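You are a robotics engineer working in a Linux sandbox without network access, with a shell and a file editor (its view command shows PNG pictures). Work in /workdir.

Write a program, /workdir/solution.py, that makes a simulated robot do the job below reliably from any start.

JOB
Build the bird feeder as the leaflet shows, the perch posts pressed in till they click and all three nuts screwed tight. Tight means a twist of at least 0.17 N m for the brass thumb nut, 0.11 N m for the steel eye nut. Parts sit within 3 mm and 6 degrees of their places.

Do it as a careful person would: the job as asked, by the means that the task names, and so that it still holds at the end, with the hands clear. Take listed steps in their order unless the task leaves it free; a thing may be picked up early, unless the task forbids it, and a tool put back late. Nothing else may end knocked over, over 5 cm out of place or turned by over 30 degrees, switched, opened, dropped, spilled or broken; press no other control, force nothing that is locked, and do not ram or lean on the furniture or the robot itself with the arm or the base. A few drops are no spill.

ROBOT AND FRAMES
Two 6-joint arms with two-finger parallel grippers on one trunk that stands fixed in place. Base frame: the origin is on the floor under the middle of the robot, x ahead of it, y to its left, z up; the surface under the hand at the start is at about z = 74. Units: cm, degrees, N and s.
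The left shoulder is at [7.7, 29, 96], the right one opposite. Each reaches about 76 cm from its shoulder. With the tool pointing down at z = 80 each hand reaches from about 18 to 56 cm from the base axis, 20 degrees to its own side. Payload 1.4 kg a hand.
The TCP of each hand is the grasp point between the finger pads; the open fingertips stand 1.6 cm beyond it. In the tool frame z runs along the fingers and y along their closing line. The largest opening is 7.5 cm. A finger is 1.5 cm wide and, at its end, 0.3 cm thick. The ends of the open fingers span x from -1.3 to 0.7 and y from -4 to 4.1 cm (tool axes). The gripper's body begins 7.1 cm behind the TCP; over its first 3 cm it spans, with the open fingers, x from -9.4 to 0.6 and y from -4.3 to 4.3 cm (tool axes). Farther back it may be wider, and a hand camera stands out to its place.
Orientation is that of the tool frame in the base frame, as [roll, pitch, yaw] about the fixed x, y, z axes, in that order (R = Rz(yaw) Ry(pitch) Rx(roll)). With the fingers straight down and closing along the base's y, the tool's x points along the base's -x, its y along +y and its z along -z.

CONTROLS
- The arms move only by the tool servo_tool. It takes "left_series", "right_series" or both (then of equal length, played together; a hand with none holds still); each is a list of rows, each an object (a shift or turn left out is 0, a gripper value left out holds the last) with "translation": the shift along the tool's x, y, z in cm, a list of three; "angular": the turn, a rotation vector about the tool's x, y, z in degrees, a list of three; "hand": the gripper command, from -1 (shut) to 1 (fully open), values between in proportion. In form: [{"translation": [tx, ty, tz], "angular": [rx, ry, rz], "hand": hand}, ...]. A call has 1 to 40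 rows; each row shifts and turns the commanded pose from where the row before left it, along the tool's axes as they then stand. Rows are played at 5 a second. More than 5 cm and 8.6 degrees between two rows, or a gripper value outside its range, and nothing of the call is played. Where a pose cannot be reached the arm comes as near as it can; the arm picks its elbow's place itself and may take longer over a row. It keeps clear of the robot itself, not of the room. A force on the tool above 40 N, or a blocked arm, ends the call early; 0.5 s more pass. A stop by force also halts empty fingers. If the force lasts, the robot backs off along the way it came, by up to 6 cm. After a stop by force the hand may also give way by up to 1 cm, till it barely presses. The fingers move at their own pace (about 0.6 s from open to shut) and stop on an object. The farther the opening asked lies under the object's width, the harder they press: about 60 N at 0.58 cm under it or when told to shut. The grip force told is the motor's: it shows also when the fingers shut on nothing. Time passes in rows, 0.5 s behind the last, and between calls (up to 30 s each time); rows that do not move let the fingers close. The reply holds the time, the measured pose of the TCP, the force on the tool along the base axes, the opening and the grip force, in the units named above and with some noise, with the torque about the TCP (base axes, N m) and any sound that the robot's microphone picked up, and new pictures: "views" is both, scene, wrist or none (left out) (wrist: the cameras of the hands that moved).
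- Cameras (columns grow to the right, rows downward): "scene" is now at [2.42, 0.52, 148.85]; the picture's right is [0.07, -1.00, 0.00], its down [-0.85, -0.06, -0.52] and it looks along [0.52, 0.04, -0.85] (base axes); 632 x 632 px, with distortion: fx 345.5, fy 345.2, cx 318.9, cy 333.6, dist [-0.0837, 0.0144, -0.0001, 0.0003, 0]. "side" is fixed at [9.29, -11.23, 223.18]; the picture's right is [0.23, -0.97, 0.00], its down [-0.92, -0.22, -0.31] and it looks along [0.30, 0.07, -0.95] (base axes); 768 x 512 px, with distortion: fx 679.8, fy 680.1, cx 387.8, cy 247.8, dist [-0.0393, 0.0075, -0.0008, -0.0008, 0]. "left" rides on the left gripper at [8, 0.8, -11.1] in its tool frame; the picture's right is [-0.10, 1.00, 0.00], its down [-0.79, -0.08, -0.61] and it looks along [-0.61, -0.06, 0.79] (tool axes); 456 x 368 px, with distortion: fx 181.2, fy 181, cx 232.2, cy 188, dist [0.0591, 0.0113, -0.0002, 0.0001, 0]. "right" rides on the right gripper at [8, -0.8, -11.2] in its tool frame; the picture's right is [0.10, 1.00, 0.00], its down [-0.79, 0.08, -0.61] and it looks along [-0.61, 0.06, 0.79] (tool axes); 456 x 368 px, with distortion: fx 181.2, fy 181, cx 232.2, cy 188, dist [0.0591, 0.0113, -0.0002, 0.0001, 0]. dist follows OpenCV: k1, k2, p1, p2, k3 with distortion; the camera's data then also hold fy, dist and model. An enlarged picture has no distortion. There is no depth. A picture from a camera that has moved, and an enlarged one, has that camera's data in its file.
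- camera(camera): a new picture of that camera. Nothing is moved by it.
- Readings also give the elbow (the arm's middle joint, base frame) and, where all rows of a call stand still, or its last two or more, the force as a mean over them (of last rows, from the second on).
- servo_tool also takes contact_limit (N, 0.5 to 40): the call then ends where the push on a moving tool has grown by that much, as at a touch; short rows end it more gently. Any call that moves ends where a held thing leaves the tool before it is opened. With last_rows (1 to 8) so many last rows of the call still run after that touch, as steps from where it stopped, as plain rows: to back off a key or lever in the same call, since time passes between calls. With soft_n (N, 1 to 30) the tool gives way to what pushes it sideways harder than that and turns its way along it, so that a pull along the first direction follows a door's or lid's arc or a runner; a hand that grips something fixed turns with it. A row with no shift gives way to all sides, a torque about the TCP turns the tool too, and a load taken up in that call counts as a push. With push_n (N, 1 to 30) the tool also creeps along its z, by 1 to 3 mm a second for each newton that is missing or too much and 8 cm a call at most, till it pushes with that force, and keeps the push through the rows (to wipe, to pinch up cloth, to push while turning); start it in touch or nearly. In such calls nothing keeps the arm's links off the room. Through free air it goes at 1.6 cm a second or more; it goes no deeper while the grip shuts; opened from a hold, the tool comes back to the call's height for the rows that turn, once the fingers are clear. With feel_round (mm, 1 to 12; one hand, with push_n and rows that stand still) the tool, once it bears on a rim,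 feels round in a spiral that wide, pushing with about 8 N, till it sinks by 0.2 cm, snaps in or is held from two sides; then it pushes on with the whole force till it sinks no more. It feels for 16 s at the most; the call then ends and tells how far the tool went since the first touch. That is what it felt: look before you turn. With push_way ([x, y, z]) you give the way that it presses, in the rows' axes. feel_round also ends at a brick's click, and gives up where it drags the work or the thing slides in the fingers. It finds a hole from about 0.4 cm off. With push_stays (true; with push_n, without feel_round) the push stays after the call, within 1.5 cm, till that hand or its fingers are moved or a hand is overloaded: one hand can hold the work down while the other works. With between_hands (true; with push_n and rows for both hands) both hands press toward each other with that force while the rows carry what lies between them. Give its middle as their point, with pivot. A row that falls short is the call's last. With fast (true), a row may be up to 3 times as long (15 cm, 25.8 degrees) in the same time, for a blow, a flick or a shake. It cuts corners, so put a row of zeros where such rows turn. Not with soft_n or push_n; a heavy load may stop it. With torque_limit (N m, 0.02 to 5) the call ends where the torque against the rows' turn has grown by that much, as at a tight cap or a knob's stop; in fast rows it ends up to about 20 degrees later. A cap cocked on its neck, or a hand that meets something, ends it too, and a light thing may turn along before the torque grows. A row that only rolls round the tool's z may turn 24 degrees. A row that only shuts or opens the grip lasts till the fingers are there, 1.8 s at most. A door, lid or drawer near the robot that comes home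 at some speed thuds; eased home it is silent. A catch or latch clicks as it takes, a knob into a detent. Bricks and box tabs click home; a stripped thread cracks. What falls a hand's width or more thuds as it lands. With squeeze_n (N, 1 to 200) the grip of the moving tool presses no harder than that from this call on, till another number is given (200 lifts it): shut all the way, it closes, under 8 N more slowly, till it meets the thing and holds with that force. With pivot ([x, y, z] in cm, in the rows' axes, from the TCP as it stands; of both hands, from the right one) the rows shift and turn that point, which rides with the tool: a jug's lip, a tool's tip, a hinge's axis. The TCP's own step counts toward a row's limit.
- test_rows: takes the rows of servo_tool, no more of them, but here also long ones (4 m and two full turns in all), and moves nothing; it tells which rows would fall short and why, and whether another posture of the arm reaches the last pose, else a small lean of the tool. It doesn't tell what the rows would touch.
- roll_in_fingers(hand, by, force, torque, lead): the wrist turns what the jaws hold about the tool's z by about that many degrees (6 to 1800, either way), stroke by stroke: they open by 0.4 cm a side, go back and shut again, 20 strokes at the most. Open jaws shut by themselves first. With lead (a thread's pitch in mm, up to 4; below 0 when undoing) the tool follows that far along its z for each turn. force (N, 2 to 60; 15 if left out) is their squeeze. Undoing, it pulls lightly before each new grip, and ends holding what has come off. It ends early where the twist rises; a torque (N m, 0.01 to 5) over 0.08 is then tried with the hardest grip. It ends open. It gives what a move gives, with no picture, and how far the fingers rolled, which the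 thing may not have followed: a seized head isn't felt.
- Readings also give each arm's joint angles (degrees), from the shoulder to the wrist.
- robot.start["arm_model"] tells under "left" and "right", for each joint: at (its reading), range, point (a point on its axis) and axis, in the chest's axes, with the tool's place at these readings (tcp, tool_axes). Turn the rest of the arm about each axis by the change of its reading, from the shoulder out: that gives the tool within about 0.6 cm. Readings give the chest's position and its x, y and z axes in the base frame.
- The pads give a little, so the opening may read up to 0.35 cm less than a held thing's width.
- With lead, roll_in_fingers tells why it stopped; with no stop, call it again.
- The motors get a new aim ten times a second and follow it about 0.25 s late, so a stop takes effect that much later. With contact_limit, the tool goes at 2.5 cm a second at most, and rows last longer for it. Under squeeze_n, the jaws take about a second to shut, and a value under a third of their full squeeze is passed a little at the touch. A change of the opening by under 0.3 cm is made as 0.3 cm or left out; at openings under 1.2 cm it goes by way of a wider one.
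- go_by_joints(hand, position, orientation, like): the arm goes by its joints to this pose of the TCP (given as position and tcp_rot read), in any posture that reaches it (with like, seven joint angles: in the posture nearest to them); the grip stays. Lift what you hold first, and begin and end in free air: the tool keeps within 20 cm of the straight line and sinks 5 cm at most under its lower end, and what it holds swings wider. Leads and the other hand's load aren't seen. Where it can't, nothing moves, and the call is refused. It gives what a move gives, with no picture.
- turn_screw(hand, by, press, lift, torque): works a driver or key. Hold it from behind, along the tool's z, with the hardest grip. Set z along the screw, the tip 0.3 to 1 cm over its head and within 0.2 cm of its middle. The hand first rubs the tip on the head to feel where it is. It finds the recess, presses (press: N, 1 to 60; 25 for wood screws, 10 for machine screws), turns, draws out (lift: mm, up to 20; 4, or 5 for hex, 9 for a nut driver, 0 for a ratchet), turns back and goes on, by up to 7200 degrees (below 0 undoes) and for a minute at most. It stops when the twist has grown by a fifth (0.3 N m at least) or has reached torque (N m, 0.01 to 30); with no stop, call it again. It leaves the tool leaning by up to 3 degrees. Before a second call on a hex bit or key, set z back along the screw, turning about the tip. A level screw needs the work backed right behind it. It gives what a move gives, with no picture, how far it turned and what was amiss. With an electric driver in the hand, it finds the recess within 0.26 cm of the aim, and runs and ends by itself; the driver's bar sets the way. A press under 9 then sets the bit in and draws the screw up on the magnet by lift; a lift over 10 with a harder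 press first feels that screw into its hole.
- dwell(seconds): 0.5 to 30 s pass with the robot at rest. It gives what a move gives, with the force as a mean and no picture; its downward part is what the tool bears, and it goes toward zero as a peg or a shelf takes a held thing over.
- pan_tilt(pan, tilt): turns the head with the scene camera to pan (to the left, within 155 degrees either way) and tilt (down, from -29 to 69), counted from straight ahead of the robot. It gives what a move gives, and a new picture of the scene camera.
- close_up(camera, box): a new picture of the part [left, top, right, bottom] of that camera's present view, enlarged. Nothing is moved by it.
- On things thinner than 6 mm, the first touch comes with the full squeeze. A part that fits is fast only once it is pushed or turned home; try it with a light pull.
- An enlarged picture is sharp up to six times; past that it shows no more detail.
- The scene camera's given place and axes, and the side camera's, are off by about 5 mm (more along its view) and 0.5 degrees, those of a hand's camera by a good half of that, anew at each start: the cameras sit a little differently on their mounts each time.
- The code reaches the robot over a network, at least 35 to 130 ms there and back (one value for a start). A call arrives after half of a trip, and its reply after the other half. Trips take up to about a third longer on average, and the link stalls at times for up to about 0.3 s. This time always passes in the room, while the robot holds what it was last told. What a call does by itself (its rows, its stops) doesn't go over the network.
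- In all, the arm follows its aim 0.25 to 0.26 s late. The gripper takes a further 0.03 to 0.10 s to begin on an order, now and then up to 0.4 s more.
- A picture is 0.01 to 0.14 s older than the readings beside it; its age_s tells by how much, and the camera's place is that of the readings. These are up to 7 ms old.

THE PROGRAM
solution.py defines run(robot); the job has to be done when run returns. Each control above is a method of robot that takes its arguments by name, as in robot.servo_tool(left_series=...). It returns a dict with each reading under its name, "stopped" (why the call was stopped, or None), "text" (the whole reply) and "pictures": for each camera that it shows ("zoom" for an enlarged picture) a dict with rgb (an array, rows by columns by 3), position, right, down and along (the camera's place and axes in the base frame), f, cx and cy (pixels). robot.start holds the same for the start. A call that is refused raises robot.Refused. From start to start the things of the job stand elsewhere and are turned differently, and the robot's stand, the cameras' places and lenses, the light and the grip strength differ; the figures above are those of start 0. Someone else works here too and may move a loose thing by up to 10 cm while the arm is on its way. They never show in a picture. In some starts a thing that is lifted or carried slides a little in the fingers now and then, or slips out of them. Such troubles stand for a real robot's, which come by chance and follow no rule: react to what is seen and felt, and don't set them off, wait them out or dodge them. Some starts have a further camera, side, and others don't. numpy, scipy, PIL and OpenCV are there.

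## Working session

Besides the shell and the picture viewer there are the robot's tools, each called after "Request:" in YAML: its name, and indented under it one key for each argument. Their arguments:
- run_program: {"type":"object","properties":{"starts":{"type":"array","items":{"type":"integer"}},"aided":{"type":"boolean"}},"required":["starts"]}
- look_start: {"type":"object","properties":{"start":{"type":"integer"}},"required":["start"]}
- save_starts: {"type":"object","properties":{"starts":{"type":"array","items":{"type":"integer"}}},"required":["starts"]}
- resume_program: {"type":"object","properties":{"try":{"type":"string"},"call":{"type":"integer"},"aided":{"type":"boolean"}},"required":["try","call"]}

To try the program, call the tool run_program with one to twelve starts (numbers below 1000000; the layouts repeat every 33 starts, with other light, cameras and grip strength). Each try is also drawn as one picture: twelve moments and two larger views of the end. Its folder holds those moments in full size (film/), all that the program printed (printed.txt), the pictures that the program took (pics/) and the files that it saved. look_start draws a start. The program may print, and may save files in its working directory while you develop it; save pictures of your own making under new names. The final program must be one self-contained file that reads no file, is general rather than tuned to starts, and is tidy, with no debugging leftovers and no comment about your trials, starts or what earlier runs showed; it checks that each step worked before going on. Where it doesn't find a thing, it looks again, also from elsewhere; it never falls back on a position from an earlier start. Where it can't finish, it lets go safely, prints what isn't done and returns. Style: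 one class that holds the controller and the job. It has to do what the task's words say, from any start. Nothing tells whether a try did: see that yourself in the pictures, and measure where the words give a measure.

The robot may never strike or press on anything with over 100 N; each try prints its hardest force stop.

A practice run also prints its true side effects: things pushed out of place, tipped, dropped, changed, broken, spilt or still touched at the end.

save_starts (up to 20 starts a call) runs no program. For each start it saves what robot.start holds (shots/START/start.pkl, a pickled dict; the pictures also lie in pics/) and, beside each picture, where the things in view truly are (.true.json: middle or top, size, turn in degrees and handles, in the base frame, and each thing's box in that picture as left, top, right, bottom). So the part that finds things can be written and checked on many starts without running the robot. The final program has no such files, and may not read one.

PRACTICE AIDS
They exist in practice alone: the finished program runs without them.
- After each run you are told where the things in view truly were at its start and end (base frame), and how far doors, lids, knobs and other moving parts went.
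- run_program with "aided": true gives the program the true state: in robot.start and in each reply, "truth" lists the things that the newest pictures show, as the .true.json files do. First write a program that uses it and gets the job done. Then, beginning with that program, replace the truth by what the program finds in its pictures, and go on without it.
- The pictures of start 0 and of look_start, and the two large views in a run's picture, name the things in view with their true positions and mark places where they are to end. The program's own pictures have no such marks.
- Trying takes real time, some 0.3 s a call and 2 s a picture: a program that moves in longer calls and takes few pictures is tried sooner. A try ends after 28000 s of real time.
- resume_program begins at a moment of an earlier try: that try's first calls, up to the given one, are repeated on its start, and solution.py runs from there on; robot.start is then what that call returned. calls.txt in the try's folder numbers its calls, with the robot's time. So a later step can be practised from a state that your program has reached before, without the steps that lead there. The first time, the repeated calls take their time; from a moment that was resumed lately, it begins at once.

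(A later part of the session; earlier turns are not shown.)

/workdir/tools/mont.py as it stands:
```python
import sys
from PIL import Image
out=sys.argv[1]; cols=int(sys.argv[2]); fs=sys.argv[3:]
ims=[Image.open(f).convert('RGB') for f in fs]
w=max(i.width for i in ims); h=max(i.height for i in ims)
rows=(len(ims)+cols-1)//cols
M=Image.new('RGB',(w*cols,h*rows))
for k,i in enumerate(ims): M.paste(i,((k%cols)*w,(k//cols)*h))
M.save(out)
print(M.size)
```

```bash
cd /workdir; head -72 runs/004_start0/printed.txt | cut -c1-420; P=runs/004_start0/pics; ls $P/*.png;  python3 tools/mont.py tmp/a.png 3 $P/059_left.png $P/060_zoom.png $P/061_zoom.png $P/065_left.png $P/066_zoom.png $P/068_zoom.png
```

```text
/workdir/runs/004_start0 True 2
big 1.6 [40.66, 23.14, 86.31] [180.0, 0.1, 179.9] [-2.2, 1.6, 0.6] [10.0, 31.4, 0.0, 91.3, 57.2, 90.0, 9.9] None wall 1.82
dict_keys(['stopped', 'text', 't', 'left_position', 'left_tcp_rot', 'left_force', 'left_ft_torque', 'left_width', 'left_finger_force', 'left_joint angles', 'left_elbow', 'right_position', 'right_tcp_rot', 'right_force', 'right_ft_torque', 'right_width', 'right_finger_force', 'right_joint angles', 'right_elbow', "left joints allow a turn about the tool's z of", 'chest position', 'chest axes', 'head pan, tilt', 'pictur
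zero 2.4 [40.65, 23.14, 86.3] [180.0, 0.0, 179.9] [-2.0, 0.5, 0.5] [10.0, 31.4, 0.0, 91.3, 57.2, 90.0, 9.9] None wall 0.89
zero 3.2 [40.65, 23.14, 86.3] [180.0, 0.0, 179.9] [-1.3, -0.8, -0.4] [10.0, 31.4, 0.0, 91.3, 57.2, 90.0, 9.9] None wall 0.86
[0.1, 0, 0] 4.0 [40.66, 23.13, 86.27] [180.0, 0.1, 179.9] [0.7, 0.0, 0.1] [10.0, 31.4, 0.0, 91.4, 57.1, 90.0, 9.9] None wall 0.84
[0.1, 0, 0] 4.8 [40.52, 23.16, 86.04] [-180.0, -0.1, 179.9] [1.9, -0.5, -0.4] [10.0, 31.4, 0.0, 91.9, 56.7, 90.0, 9.9] None wall 0.75
[0.1, 0, 0] 5.6 [40.35, 23.27, 85.93] [-180.0, -0.1, 179.9] [1.4, 0.1, 0.4] [9.9, 31.2, 0.0, 92.5, 56.4, 90.0, 9.8] None wall 0.90
[0.1, 0, 0] 6.3 [40.3, 23.19, 85.95] [-180.0, -0.1, 179.8] [2.1, 0.7, -0.5] [10.0, 31.1, 0.0, 92.7, 56.3, 90.0, 9.8] None wall 1.63
[0.1, 0, 0] 7.1 [40.16, 23.21, 85.89] [-180.0, -0.1, 179.8] [0.9, -0.9, -0.2] [10.0, 30.9, 0.0, 93.2, 56.1, 90.0, 9.8] None wall 0.62
[0.1, 0, 0] 7.9 [40.09, 23.13, 85.97] [-180.0, -0.1, 179.7] [1.2, 0.3, 0.3] [10.1, 30.7, 0.0, 93.3, 56.2, 90.0, 9.9] None wall 0.78
[-0.1, 0, 0] 8.7 [40.14, 23.15, 85.94] [-180.0, -0.1, 179.8] [-0.5, 0.0, 0.9] [10.1, 30.8, 0.0, 93.2, 56.1, 90.0, 9.8] None wall 0.73
[-0.1, 0, 0] 9.5 [40.32, 23.19, 85.99] [-180.0, 0.1, 179.8] [2.6, -1.0, 0.2] [10.0, 30.9, 0.0, 92.9, 56.1, 90.0, 9.8] None wall 0.72
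[-0.1, 0, 0] 10.3 [40.46, 23.15, 86.07] [-180.0, 0.2, 179.8] [-0.2, 0.0, 0.2] [10.0, 31.1, 0.0, 92.4, 56.3, 90.0, 9.8] None wall 0.70
[-0.1, 0, 0] 11.1 [40.56, 23.2, 86.07] [-180.0, 0.2, 179.9] [-2.3, 0.2, 0.2] [9.9, 31.2, 0.0, 92.1, 56.4, 90.0, 9.8] None wall 0.67
[-0.1, 0, 0] 11.9 [40.65, 23.2, 86.07] [-180.0, 0.2, 179.9] [-1.5, -0.4, -0.3] [9.9, 31.5, 0.0, 91.8, 56.6, 90.0, 9.8] None wall 1.35
[-0.1, 0, 0] 12.7 [40.81, 23.17, 86.08] [-180.0, 0.2, 179.9] [-0.3, 0.7, -0.7] [9.9, 31.8, 0.0, 91.2, 56.7, 90.0, 9.7] None wall 0.89
[0, 0.1, 0] 13.5 [40.79, 23.26, 86.03] [-180.0, 0.2, 179.9] [1.7, 0.1, -0.8] [9.8, 31.8, 0.0, 91.3, 56.7, 90.0, 9.7] None wall 0.94
[0, 0.1, 0] 14.3 [40.78, 23.34, 86.02] [-180.0, 0.1, 179.9] [-0.7, 0.1, -0.4] [9.6, 31.8, 0.0, 91.3, 56.8, 90.0, 9.6] None wall 0.95
[0, 0.1, 0] 15.1 [40.8, 23.39, 86.0] [180.0, 0.1, -180.0] [-0.1, -0.5, 0.4] [9.6, 31.9, 0.0, 91.3, 56.8, 90.0, 9.5] None wall 0.66
[0, 0.1, 0] 15.9 [40.81, 23.57, 86.01] [180.0, 0.1, -180.0] [1.8, -0.3, 0.0] [9.3, 31.8, 0.0, 91.3, 56.8, 90.0, 9.3] None wall 0.56
[0, 0.1, 0] 16.6 [40.67, 23.61, 85.96] [-180.0, -0.1, -180.0] [1.3, -1.0, 0.0] [9.3, 31.7, 0.0, 91.7, 56.7, 90.0, 9.3] None wall 0.57
[0, 0.1, 0] 17.4 [40.64, 23.74, 85.92] [-180.0, -0.1, -180.0] [1.9, -0.3, -0.3] [9.1, 31.6, 0.0, 91.9, 56.6, 90.0, 9.1] None wall 1.55
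[0, -0.1, 0] 18.2 [40.63, 23.66, 85.92] [-180.0, -0.1, 179.9] [-0.6, 0.6, 0.1] [9.2, 31.7, 0.0, 91.9, 56.6, 90.0, 9.1] None wall 0.62
[0, -0.1, 0] 19.0 [40.66, 23.58, 85.93] [180.0, -0.1, 179.8] [-0.6, 0.4, -0.5] [9.3, 31.7, 0.0, 91.8, 56.6, 90.0, 9.1] None wall 0.57
[0, -0.1, 0] 19.8 [40.74, 23.54, 85.97] [180.0, 0.1, 179.8] [-1.7, 0.3, 0.0] [9.4, 31.7, 0.0, 91.6, 56.6, 90.0, 9.2] None wall 0.61
[0, -0.1, 0] 20.6 [40.72, 23.42, 85.97] [180.0, 0.1, 179.7] [-1.5, 0.6, -0.4] [9.5, 31.8, 0.0, 91.5, 56.6, 90.0, 9.3] None wall 0.71
[0, -0.1, 0] 21.4 [40.8, 23.33, 85.99] [180.0, 0.2, 179.7] [-0.6, 0.2, -0.4] [9.7, 31.8, 0.0, 91.4, 56.6, 90.0, 9.4] None wall 0.73
[0, -0.1, 0] 22.2 [40.81, 23.33, 85.98] [180.0, 0.2, 179.7] [-1.8, 0.6, -0.6] [9.7, 31.8, 0.0, 91.4, 56.6, 90.0, 9.4] None wall 0.53
[0, 0, 0.1] 23.0 [40.8, 23.34, 85.91] [180.0, 0.1, 179.7] [-1.4, -0.3, 0.0] [9.7, 31.9, 0.0, 91.4, 56.6, 90.0, 9.4] None wall 1.16
[0, 0, 0.1] 23.8 [40.71, 23.26, 85.86] [180.0, 0.0, 179.7] [0.1, -0.2, -1.2] [9.8, 31.9, 0.0, 91.7, 56.4, 90.0, 9.5] None wall 0.56
[0, 0, 0.1] 24.6 [40.74, 23.25, 85.73] [180.0, 0.0, 179.7] [-0.1, 0.5, 0.1] [9.8, 32.0, 0.0, 91.7, 56.3, 90.0, 9.5] None wall 0.56
[0, 0, 0.1] 25.4 [40.73, 23.3, 85.66] [180.0, 0.0, 179.8] [0.5, -0.3, 1.4] [9.7, 32.0, 0.0, 91.9, 56.1, 90.0, 9.5] None wall 0.60
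[0, 0, 0.1] 26.2 [40.75, 23.23, 85.54] [180.0, 0.1, 179.8] [-0.7, 0.0, 0.6] [9.8, 32.2, 0.0, 92.0, 55.8, 90.0, 9.6] None wall 0.66
[0, 0, 0.1] 27.0 [40.77, 23.21, 85.39] [180.0, 0.1, 179.8] [0.1, 0.0, 0.6] [9.8, 32.3, 0.0, 92.1, 55.5, 90.0, 9.6] None wall 0.59
[0, 0, -0.1] 27.8 [40.7, 23.12, 85.43] [180.0, 0.0, 179.7] [0.7, 0.3, 0.0] [10.0, 32.2, 0.0, 92.2, 55.6, 90.0, 9.7] None wall 0.58
[0, 0, -0.1] 28.6 [40.72, 23.14, 85.51] [180.0, 0.0, 179.7] [0.8, -0.2, 0.6] [9.9, 32.2, 0.0, 92.0, 55.8, 90.0, 9.7] None wall 1.33
[0, 0, -0.1] 29.3 [40.73, 23.14, 85.51] [180.0, 0.0, 179.7] [1.0, 0.5, -0.3] [9.9, 32.2, 0.0, 92.0, 55.8, 90.0, 9.7] None wall 0.63
[0, 0, -0.1] 30.1 [40.75, 23.15, 85.58] [180.0, 0.0, 179.7] [0.7, -0.7, -1.3] [9.9, 32.2, 0.0, 91.8, 55.9, 90.0, 9.7] None wall 0.56
[0, 0, -0.1] 30.9 [40.75, 23.17, 85.69] [180.0, 0.0, 179.8] [-0.7, 1.3, -0.8] [9.9, 32.2, 0.0, 91.6, 56.2, 90.0, 9.7] None wall 0.61
[0, 0, -0.1] 31.7 [40.75, 23.12, 85.8] [-179.9, 0.1, 179.7] [0.4, 0.8, -1.2] [10.0, 31.9, 0.0, 91.7, 56.3, 90.0, 9.7] None wall 0.66
rot[1, 0, 0] 32.5 [40.73, 23.09, 85.91] [-179.0, 0.1, 179.8] [2.4, -0.7, 0.3] [9.6, 31.7, 0.0, 91.8, 56.2, 89.0, 9.5] None wall 0.63
rot[1, 0, 0] 33.3 [40.71, 23.07, 85.94] [-178.0, 0.1, -179.9] [1.1, -0.4, 0.4] [9.2, 31.5, 0.0, 92.0, 56.1, 88.0, 9.3] None wall 0.59
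rot[1, 0, 0] 34.1 [40.68, 23.04, 85.87] [-177.0, 0.0, 179.9] [1.9, 0.1, -0.1] [8.8, 31.5, 0.0, 92.2, 55.8, 87.0, 8.8] None wall 1.31
rot[-1, 0, 0] 34.9 [40.72, 23.1, 85.91] [-177.4, 0.0, 179.9] [-2.4, 0.4, 0.0] [8.9, 31.6, 0.0, 92.0, 56.0, 87.4, 8.8] None wall 0.56
rot[-1, 0, 0] 35.6 [40.72, 23.06, 86.0] [-178.4, 0.0, 179.8] [-2.4, 1.1, 0.4] [9.4, 31.7, 0.0, 91.6, 56.4, 88.4, 9.2] None wall 0.64
rot[-1, 0, 0] 36.4 [40.68, 23.02, 85.96] [-179.4, 0.1, 179.6] [0.1, 0.2, 0.3] [9.9, 31.7, 0.0, 91.7, 56.4, 89.4, 9.6] None wall 0.68
rot[0, 1, 0] 37.2 [40.72, 23.04, 86.0] [-179.6, -0.8, 179.7] [-1.4, 0.5, 0.0] [9.9, 32.6, 0.0, 90.2, 57.9, 89.5, 9.6] None wall 0.68
rot[0, 1, 0] 38.0 [40.82, 23.03, 86.06] [-179.6, -1.6, 179.7] [-1.4, -0.3, 0.2] [9.8, 33.5, 0.0, 89.0, 59.0, 89.3, 9.5] None wall 0.56
rot[0, 1, 0] 38.8 [40.76, 23.08, 85.91] [-179.6, -2.6, 179.8] [-1.8, 0.3, 0.3] [9.7, 34.4, 0.0, 88.0, 60.1, 89.2, 9.5] None wall 0.66
rot[0, -1, 0] 39.6 [40.66, 22.96, 85.84] [-179.7, -2.1, 179.7] [2.0, 0.0, -0.1] [9.9, 33.8, 0.0, 89.0, 59.2, 89.3, 9.6] None wall 1.25
rot[0, -1, 0] 40.4 [40.69, 23.03, 85.83] [-179.5, -1.2, 179.8] [1.9, 0.0, -0.6] [9.8, 33.1, 0.0, 90.1, 58.0, 89.3, 9.6] None wall 0.57
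rot[0, -1, 0] 41.3 [40.65, 23.03, 85.87] [-179.5, -0.2, 179.7] [2.2, -0.1, 0.1] [9.9, 31.9, 0.0, 91.6, 56.6, 89.4, 9.6] None wall 0.62
rot[0, 0, 1] 42.1 [40.66, 23.03, 85.87] [-179.4, 0.0, 178.9] [1.5, 0.2, 0.2] [10.0, 31.8, 0.0, 91.7, 56.4, 89.4, 8.9] None wall 0.61
rot[0, 0, 1] 43.0 [40.76, 23.02, 86.02] [-179.7, 0.0, 178.1] [-0.9, -0.3, 0.7] [10.2, 31.9, 0.0, 91.1, 56.8, 89.7, 8.3] None wall 0.65
rot[0, 0, 1] 43.8 [40.65, 23.08, 85.98] [-179.7, -0.1, 177.2] [1.1, 0.7, 0.1] [10.2, 31.8, 0.0, 91.4, 56.8, 89.7, 7.4] None wall 0.68
rot[0, 0, -1] 44.6 [40.65, 23.08, 85.97] [-179.7, -0.1, 177.6] [0.4, -0.7, 0.3] [10.2, 31.8, 0.0, 91.4, 56.8, 89.7, 7.8] None wall 1.25
rot[0, 0, -1] 45.4 [40.66, 23.08, 85.97] [-179.7, -0.1, 178.5] [1.5, 1.1, -0.1] [10.1, 31.8, 0.0, 91.4, 56.8, 89.7, 8.5] None wall 0.57
rot[0, 0, -1] 46.2 [40.65, 23.02, 85.97] [-179.7, -0.1, 179.5] [0.2, 0.9, -0.4] [10.1, 31.9, 0.0, 91.4, 56.8, 89.7, 9.6] None wall 0.59
zero40 54.8 [40.66, 23.02, 85.98] [-179.7, -0.1, 179.5] [0.8, -0.6, 1.7] [10.1, 31.9, 0.0, 91.4, 56.8, 89.7, 9.6] None wall 6.86
cam 1.1928670406341553 dict_keys(['stopped', 'text', 'taken', 'pictures']) dict_keys(['position', 'right', 'down', 'along', 'f', 'cx', 'cy', 'fy', 'dist', 'model', 'age_s', 'rgb'])
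zoom 0.5098581314086914 dict_keys(['stopped', 'text', '4.58 times; it has an f, cx and cy of its own', 'pictures']) {'position': array([32.65, 24.  , 97.15]), 'right': array([ 0.1066,  0.9943, -0.0063]), 'down': array([ 0.7881, -0.0807,  0.6103]), 'along': array([ 0.6063, -0.07  , -0.7922]), 'f': 830.3, 'cx': 237.9, 'cy': 177.0, 'age_s': 0.119} (373, 456, 3)
zoom 0.6085381507873535 {'position': array([32.65, 24.  , 97.15]), 'right': array([ 0.1066,  0.9943, -0.0063]), 'down': array([ 0.7881, -0.0807,  0.6103]), 'along': array([ 0.6063, -0.07  , -0.7922]), 'f': 426.1, 'cx': 122.0, 'cy': 216.6, 'age_s': 0.132} (373, 456, 3)
zoom 0.6540300846099854 {'position': array([32.65, 24.  , 97.15]), 'right': array([ 0.1066,  0.9943, -0.0063]), 'down': array([ 0.7881, -0.0807,  0.6103]), 'along': array([ 0.6063, -0.07  , -0.7922]), 'f': 901.3, 'cx': 1042.0, 'cy': 851.4, 'age_s': 0.118} (373, 456, 3)
zoom 0.8369460105895996
test 0.2318439483642578 {'stopped': None, 'text': 'left hand would fall short: row 1 (row 1: joint 4 at its end (1 is at the shoulder); short by 28.1 cm and 0.0 degrees; no clear posture reaches the last pose from here)', 'left hand would fall short': 'row 1 (row 1: joint 4 at its end (1 is at the shoulder); short by 28.1 cm and 0.0 degrees; no clear posture reaches the last pose from here)', 'pictures': {}}
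t: 56.7
left_position: [40.66, 23.01, 85.98]
left_tcp_rot: [-179.7, -0.1, 179.8]
left_force: [0.6, 0.0, 0.9]
left_mean force: [0.37, -0.03, 0.11]
left_ft_torque: [-0.05, 0.0, 0.01]
runs/004_start0/pics/000_left.png
runs/004_start0/pics/000_right.png
runs/004_start0/pics/000_scene.png
runs/004_start0/pics/000_side.png
runs/004_start0/pics/068_left.png
runs/004_start0/pics/069_zoom.png
runs/004_start0/pics/070_zoom.png
runs/004_start0/pics/071_zoom.png
runs/004_start0/pics/072_zoom.png
runs/004_start0/pics/074_left.png
runs/004_start0/pics/075_zoom.png
runs/004_start0/pics/076_left.png
runs/004_start0/pics/077_zoom.pngTraceback (most recent call last):
  File "/workdir/tools/mont.py", line 4, in <module>
    ims=[Image.open(f).convert('RGB') for f in fs]
         ~~~~~~~~~~^^^
    fp = builtins.open(filename, "rb")
FileNotFoundError: [Errno 2] No such file or directory: 'runs/004_start0/pics/059_left.png'
```

View /workdir/tmp/a.png

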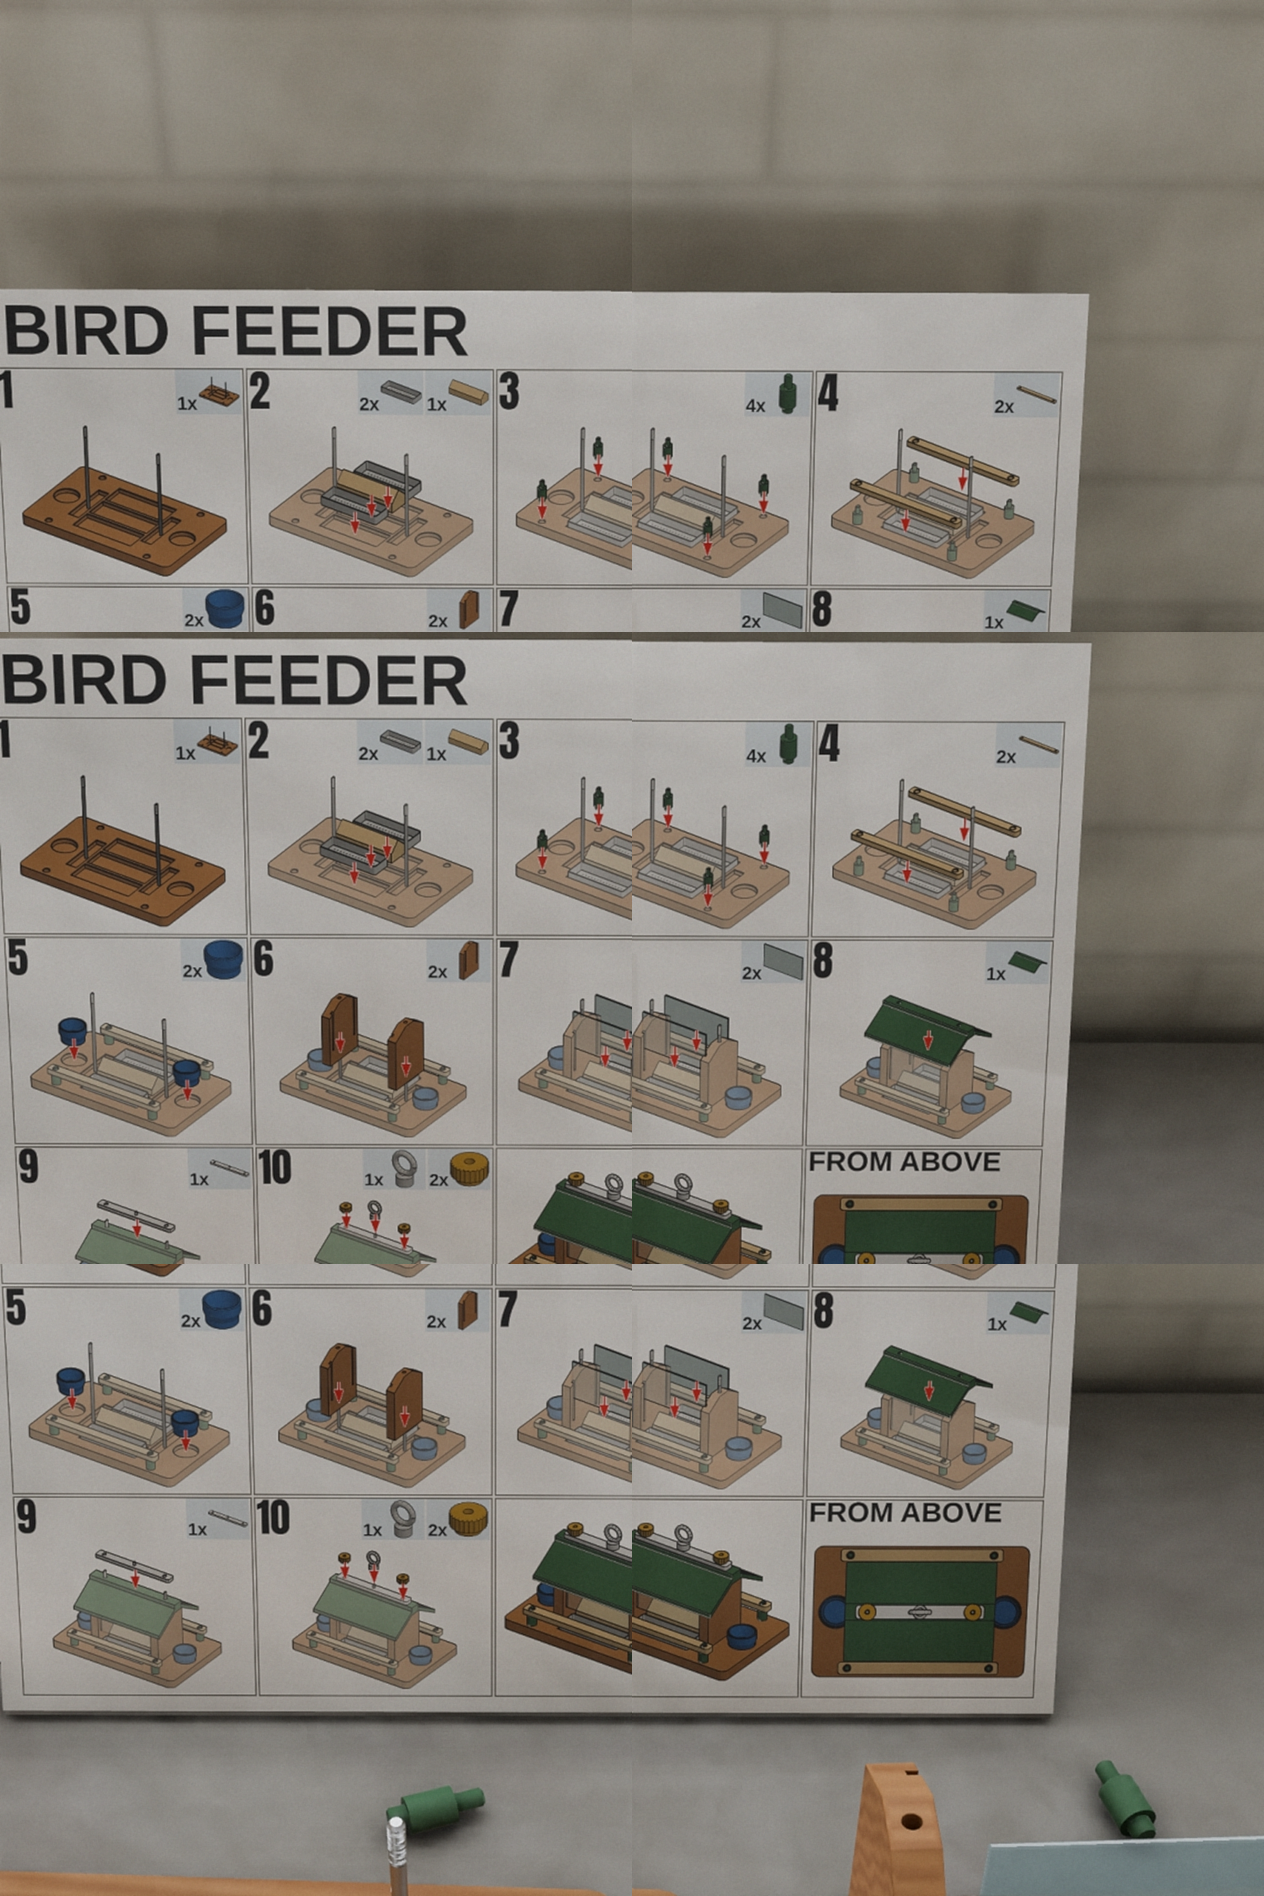

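```bash
cd /workdir; P=runs/004_start0/pics; python3 tools/mont.py tmp/a.png 3 $P/068_left.png $P/069_zoom.png $P/070_zoom.png $P/074_left.png $P/075_zoom.png $P/077_zoom.png
```

```text
(1368, 746)
```

View /workdir/tmp/a.png

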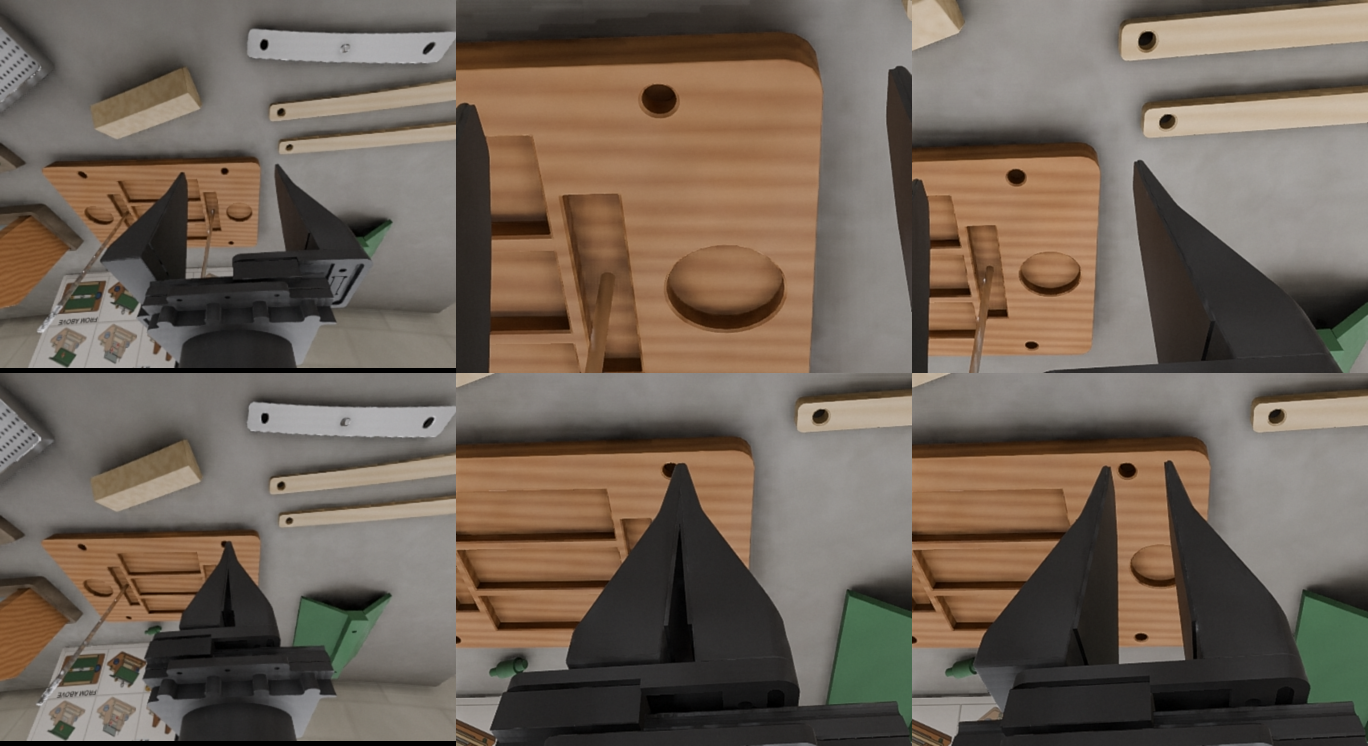

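```bash
mkdir -p /workdir/dev; cd /workdir; cat > dev/kin.py <<'E'
import numpy as np
from scipy.spatial.transform import Rotation as Rot
SIDE={'left':1,'right':-1}
LO=np.array([-148,-88,2,-88,2,-118.]); HI=np.array([173,118,175,88,178,118.])
def rot(axis,deg):
    a=np.zeros(3)
    if isinstance(axis,int): a[axis]=1
    else: a=np.asarray(axis,float)/np.linalg.norm(axis)
    return Rot.from_rotvec(a*np.radians(deg)).as_matrix()
def pose(R=None,p=(0,0,0)):
    T=np.eye(4)
    if R is not None: T[:3,:3]=R
    T[:3,3]=p; return T
def inv(T):
    return pose(T[:3,:3].T,-T[:3,:3].T@T[:3,3])
def chain(hand,q):
    s=SIDE[hand]; F=[]
    T=pose(rot(2,-s*q[0]),(6,30*s,96.0)); F.append(T)
    T=T@pose(rot(1,q[1]),(2,0,0)); F.append(T)
    T=T@pose(rot(1,q[2]),(0,0,26.4)); F.append(T)
    T=T@pose(rot(1,q[3]),(-6,0,24.5)); F.append(T)
    T=T@pose(rot(0,-s*(90-q[4])*-1),(0,0,7.4)); F.append(T)
    T=T@pose(rot(2,-s*q[5])); F.append(T)
    T=T@pose(None,(4.39,0,16.63)); F.append(T)
    return F
def fk(hand,q): return chain(hand,q)[-1]
def ik(hand,T):
    s=SIDE[hand]; R=T[:3,:3]
    W=T[:3,3]-R@[4.39,0,16.63]-[6,30*s,96]
    az=np.arctan2(W[1],W[0]); R1=rot(2,np.degrees(az))
    z=R1.T@R[:,2]
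    pitch=np.arctan2(z[0],z[2])%(2*np.pi)
    if pitch>np.radians(300): pitch-=2*np.pi
    side=np.arcsin(np.clip(-z[1],-1,1))
    r=np.hypot(W[0],W[1])-2-7.4*np.sin(pitch); h=W[2]-7.4*np.cos(pitch)
    d=np.hypot(r,h); L1,L2=26.4,np.hypot(24.5,6)
    c=(d*d-L1*L1-L2*L2)/(2*L1*L2)
    if abs(c)>1: return None
    b=np.arccos(c); q2=np.arctan2(r,h)-np.arctan2(L2*np.sin(b),L1+L2*np.cos(b)); q3=b+np.arctan2(6,24.5)
    M=(R1@rot(1,np.degrees(pitch))@rot(0,np.degrees(side))).T@R
    q=np.degrees([-s*az,q2,q3,pitch-q2-q3,np.pi/2+s*side,-s*np.arctan2(M[1,0],M[0,0])])
    return q
def read(r,hand):
    return pose(Rot.from_euler('xyz',r[hand+'_tcp_rot'],degrees=True).as_matrix(),r[hand+'_position'])
def joints(r,hand): return np.array(r[hand+'_joint angles'])[[0,1,3,4,5,6]]
def rows_to(A,B,step=4.0,turn=7.0,n=None):
    d=np.linalg.norm(B[:3,3]-A[:3,3]); w=Rot.from_matrix(A[:3,:3].T@B[:3,:3]).as_rotvec()
    n=n or max(1,int(np.ceil(max(d/step,np.degrees(np.linalg.norm(w))/turn))))
    return [pose(A[:3,:3]@Rot.from_rotvec(w*k/n).as_matrix(),A[:3,3]+(B[:3,3]-A[:3,3])*k/n) for k in range(1,n+1)]
def to_rows(A,poses):
    out=[]
    for P in poses:
        D=inv(A)@P; A=P
        out.append({'translation':D[:3,3].tolist(),'angular':np.degrees(Rot.from_matrix(D[:3,:3]).as_rotvec()).tolist()})
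    return out
def joint_path(hand,A,q1,step=4.5,turn=8.0):
    q0=ik(hand,A); P=[fk(hand,q0+(q1-q0)*t) for t in np.linspace(0,1,200)]
    out=[];last=A
    for i,T in enumerate(P):
        nxt=P[min(i+1,199)]; D=inv(last)@nxt
        if i==199 or np.linalg.norm(D[:3,3])>step or np.degrees(Rot.from_matrix(D[:3,:3]).magnitude())>turn:
            out.append(T); last=T
    return out
def down(yaw=0,p=(0,0,0),lean=0,side=0):
    return pose(rot(2,yaw)@rot(1,180-lean)@rot(0,side),p)
E
cat > tmp/t.py <<'E'
import sys,pickle; sys.path.insert(0,'dev')
from kin import *
np.set_printoptions(precision=2,suppress=True)
for s in (0,1,4,13):
    d=pickle.load(open(f'shots/{s}/start.pkl','rb'))
    for h in SIDE:
        q=np.array(d['arm_model'][h]['at'])[[0,1,3,4,5,6]]; T=read(d,h)
        D=inv(T)@fk(h,q); print(s,h,q,D[:3,3],np.degrees(Rot.from_matrix(D[:3,:3]).as_rotvec()),ik(h,T)-q)
print(ik('left',pose(Rot.from_euler('xyz',[-177.0, 0.0, 179.9],degrees=True).as_matrix(),[40.68, 23.04, 85.87])))
E
python3 tmp/t.py
```

```text
0 left [29.99 13.94 93.39 72.48 89.75 29.8 ] [ 0.   -0.01  0.  ] [ 0.01 -0.04 -0.01] [-0.02  0.03 -0.03  0.04  0.51 -0.03]
0 right [29.34 12.92 94.72 72.26 89.81 29.26] [-0.01  0.01  0.01] [-0.01  0.01  0.02] [ 0.01 -0.02 -0.01  0.03  0.36 -0.01]
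1 left [31.83 17.23 89.18 73.12 90.05 31.71] [-0.01  0.01  0.01] [ 0.   -0.03  0.02] [ 0.01  0.02 -0.05  0.05 -0.09  0.03]
1 right [-40.63  23.7   80.4   75.67  90.41 -40.49] [0.   0.   0.01] [-0.04 -0.01  0.04] [ 0.02 -0.02  0.01 -0.01 -0.86 -0.02]
4 left [42.03 12.73 89.51 77.35 89.75 41.93] [-0.01 -0.01 -0.01] [-0.04 -0.04  0.  ] [-0.03 -0.02  0.06 -0.03  0.56 -0.03]
4 right [-35.32   4.2   97.55  78.13  90.51 -35.27] [-0.03 -0.   -0.  ] [-0.01 -0.   -0.05] [-0.03 -0.06  0.07 -0.01 -1.03  0.02]
13 left [35.45 23.63 80.71 75.59 90.23 35.34] [-0.01 -0.    0.  ] [0.05 0.01 0.01] [ 0.03  0.   -0.01  0.03 -0.51  0.04]
13 right [-47.35  23.28  81.02  75.38  90.23 -47.19] [ 0.   -0.01  0.  ] [-0.01  0.05 -0.04] [-0.   -0.04  0.05 -0.05 -0.43  0.04]
[ 8.87 31.48 92.31 55.76 92.96  8.78]
```

```bash
cd /workdir; sed -i 's/np.pi\/2+s\*side/np.pi\/2-s*side/' dev/kin.py; python3 tmp/t.py | tail -3; cat > dev/bot.py <<'E'
import numpy as np, pickle, time, cv2
from kin import *
PARK=np.array([-95,-25,115,80,90,0.])
def project(pic,P):
    P=np.atleast_2d(P)-pic['position']; c=np.c_[P@pic['right'],P@pic['down'],P@pic['along']]
    x=c[:,:2]/c[:,2:]
    if 'dist' in pic:
        k=pic['dist']; r2=(x**2).sum(1,keepdims=True); x=x*(1+k[0]*r2+k[1]*r2**2)
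    return x*[pic['f'],pic.get('fy',pic['f'])]+[pic['cx'],pic['cy']]
class Bot:
    def __init__(s,robot):
        s.robot=robot; s.r=robot.start; s.cmd={h:read(s.r,h) for h in SIDE}; s.log=[]; s.pics=dict(robot.start.get('pictures',{}))
    def play(s,paths,hand=None,**kw):
        n=max(len(p) for p in paths.values())
        for i in range(0,n,40):
            a={}
            for h,p in paths.items():
                p=(list(p)+[p[-1]]*n)[:n][i:i+40]
                a[h+'_series']=to_rows(s.cmd[h],p); s.cmd[h]=p[-1]
                if hand is not None: a[h+'_series'][0]['hand']=hand
            s.r=s.robot.servo_tool(**a,**kw)
            ex=[l for l in s.r['text'].split('\n') if not l.startswith(('left_','right_','chest','head','t:')) and 'joints allow' not in l]
            if s.r['stopped'] or ex: print('!!',s.r['t'],s.r['stopped'],ex)
        return s.r
    def park(s,hands=('left','right')):
        return s.play({h:joint_path(h,s.cmd[h],PARK) for h in hands})
    def line(s,h,T,step=4.0,turn=7.0,**kw):
        return s.play({h:rows_to(s.cmd[h],T,step,turn)},**kw)
    def jmove(s,h,T,**kw):
        q=ik(h,T); assert q is not None and (q>LO).all() and (q<HI).all(),(q,T)
        return s.play({h:joint_path(h,s.cmd[h],q)},**kw)
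    def keep(s,tag,p,cam):
        s.log.append(dict(tag=tag,cam=cam,pic=p,r={k:v for k,v in s.r.items() if k not in('pictures','text')})); return p
    def cam(s,c,tag=''):
        p=s.robot.camera(camera=c)['pictures'][c]; s.pics[c]=p; return s.keep(tag,p,c)
    def zoom(s,c,box,tag=''):
        return s.keep(tag,s.robot.close_up(camera=c,box=[int(round(b)) for b in box])['pictures']['zoom'],c)
    def head(s,pan,tilt):
        s.r=s.robot.pan_tilt(pan=pan,tilt=tilt); s.pics['scene']=s.r['pictures']['scene']; return s.keep('head',s.pics['scene'],'scene')
    def show(s,h,tag=''):
        r=s.r; print(tag,r['t'],r[h+'_position'],r[h+'_tcp_rot'],'F',r[h+'_force'],'T',r[h+'_ft_torque'],'w',r[h+'_width'],r[h+'_finger_force'],'cmd',s.cmd[h][:3,3].round(2))
    def save(s): pickle.dump(s.log,open('log.pkl','wb'))
E
cat > solution.py <<'E'
import sys; sys.path.insert(0,'/workdir/dev')
from bot import *
def run(robot):
    t0=time.time()
    b=Bot(robot); b.park(); b.show('left'); b.show('right')
    p=b.head(0,58)
    for y0,y1 in ((-64,-18),(-23,23),(18,64)):
        for x0,x1 in ((12,46),(43,86)):
            uv=project(p,np.array([[x,y,z] for x in(x0,x1) for y in(y0,y1) for z in (74,78)]))
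            b.zoom('scene',[*np.clip(uv.min(0),0,632),*np.clip(uv.max(0),0,632)],'tile')
    b.save(); print('wall',t0%1000,time.time()%1000)
E
```

```text
13 left [35.45 23.63 80.71 75.59 90.23 35.34] [-0.01 -0.    0.  ] [0.05 0.01 0.01] [ 0.03  0.   -0.01  0.03  0.05  0.04]
13 right [-47.35  23.28  81.02  75.38  90.23 -47.19] [ 0.   -0.01  0.  ] [-0.01  0.05 -0.04] [-0.   -0.04  0.05 -0.05 -0.03  0.04]
[ 8.87 31.48 92.31 55.76 87.04  8.78]
```

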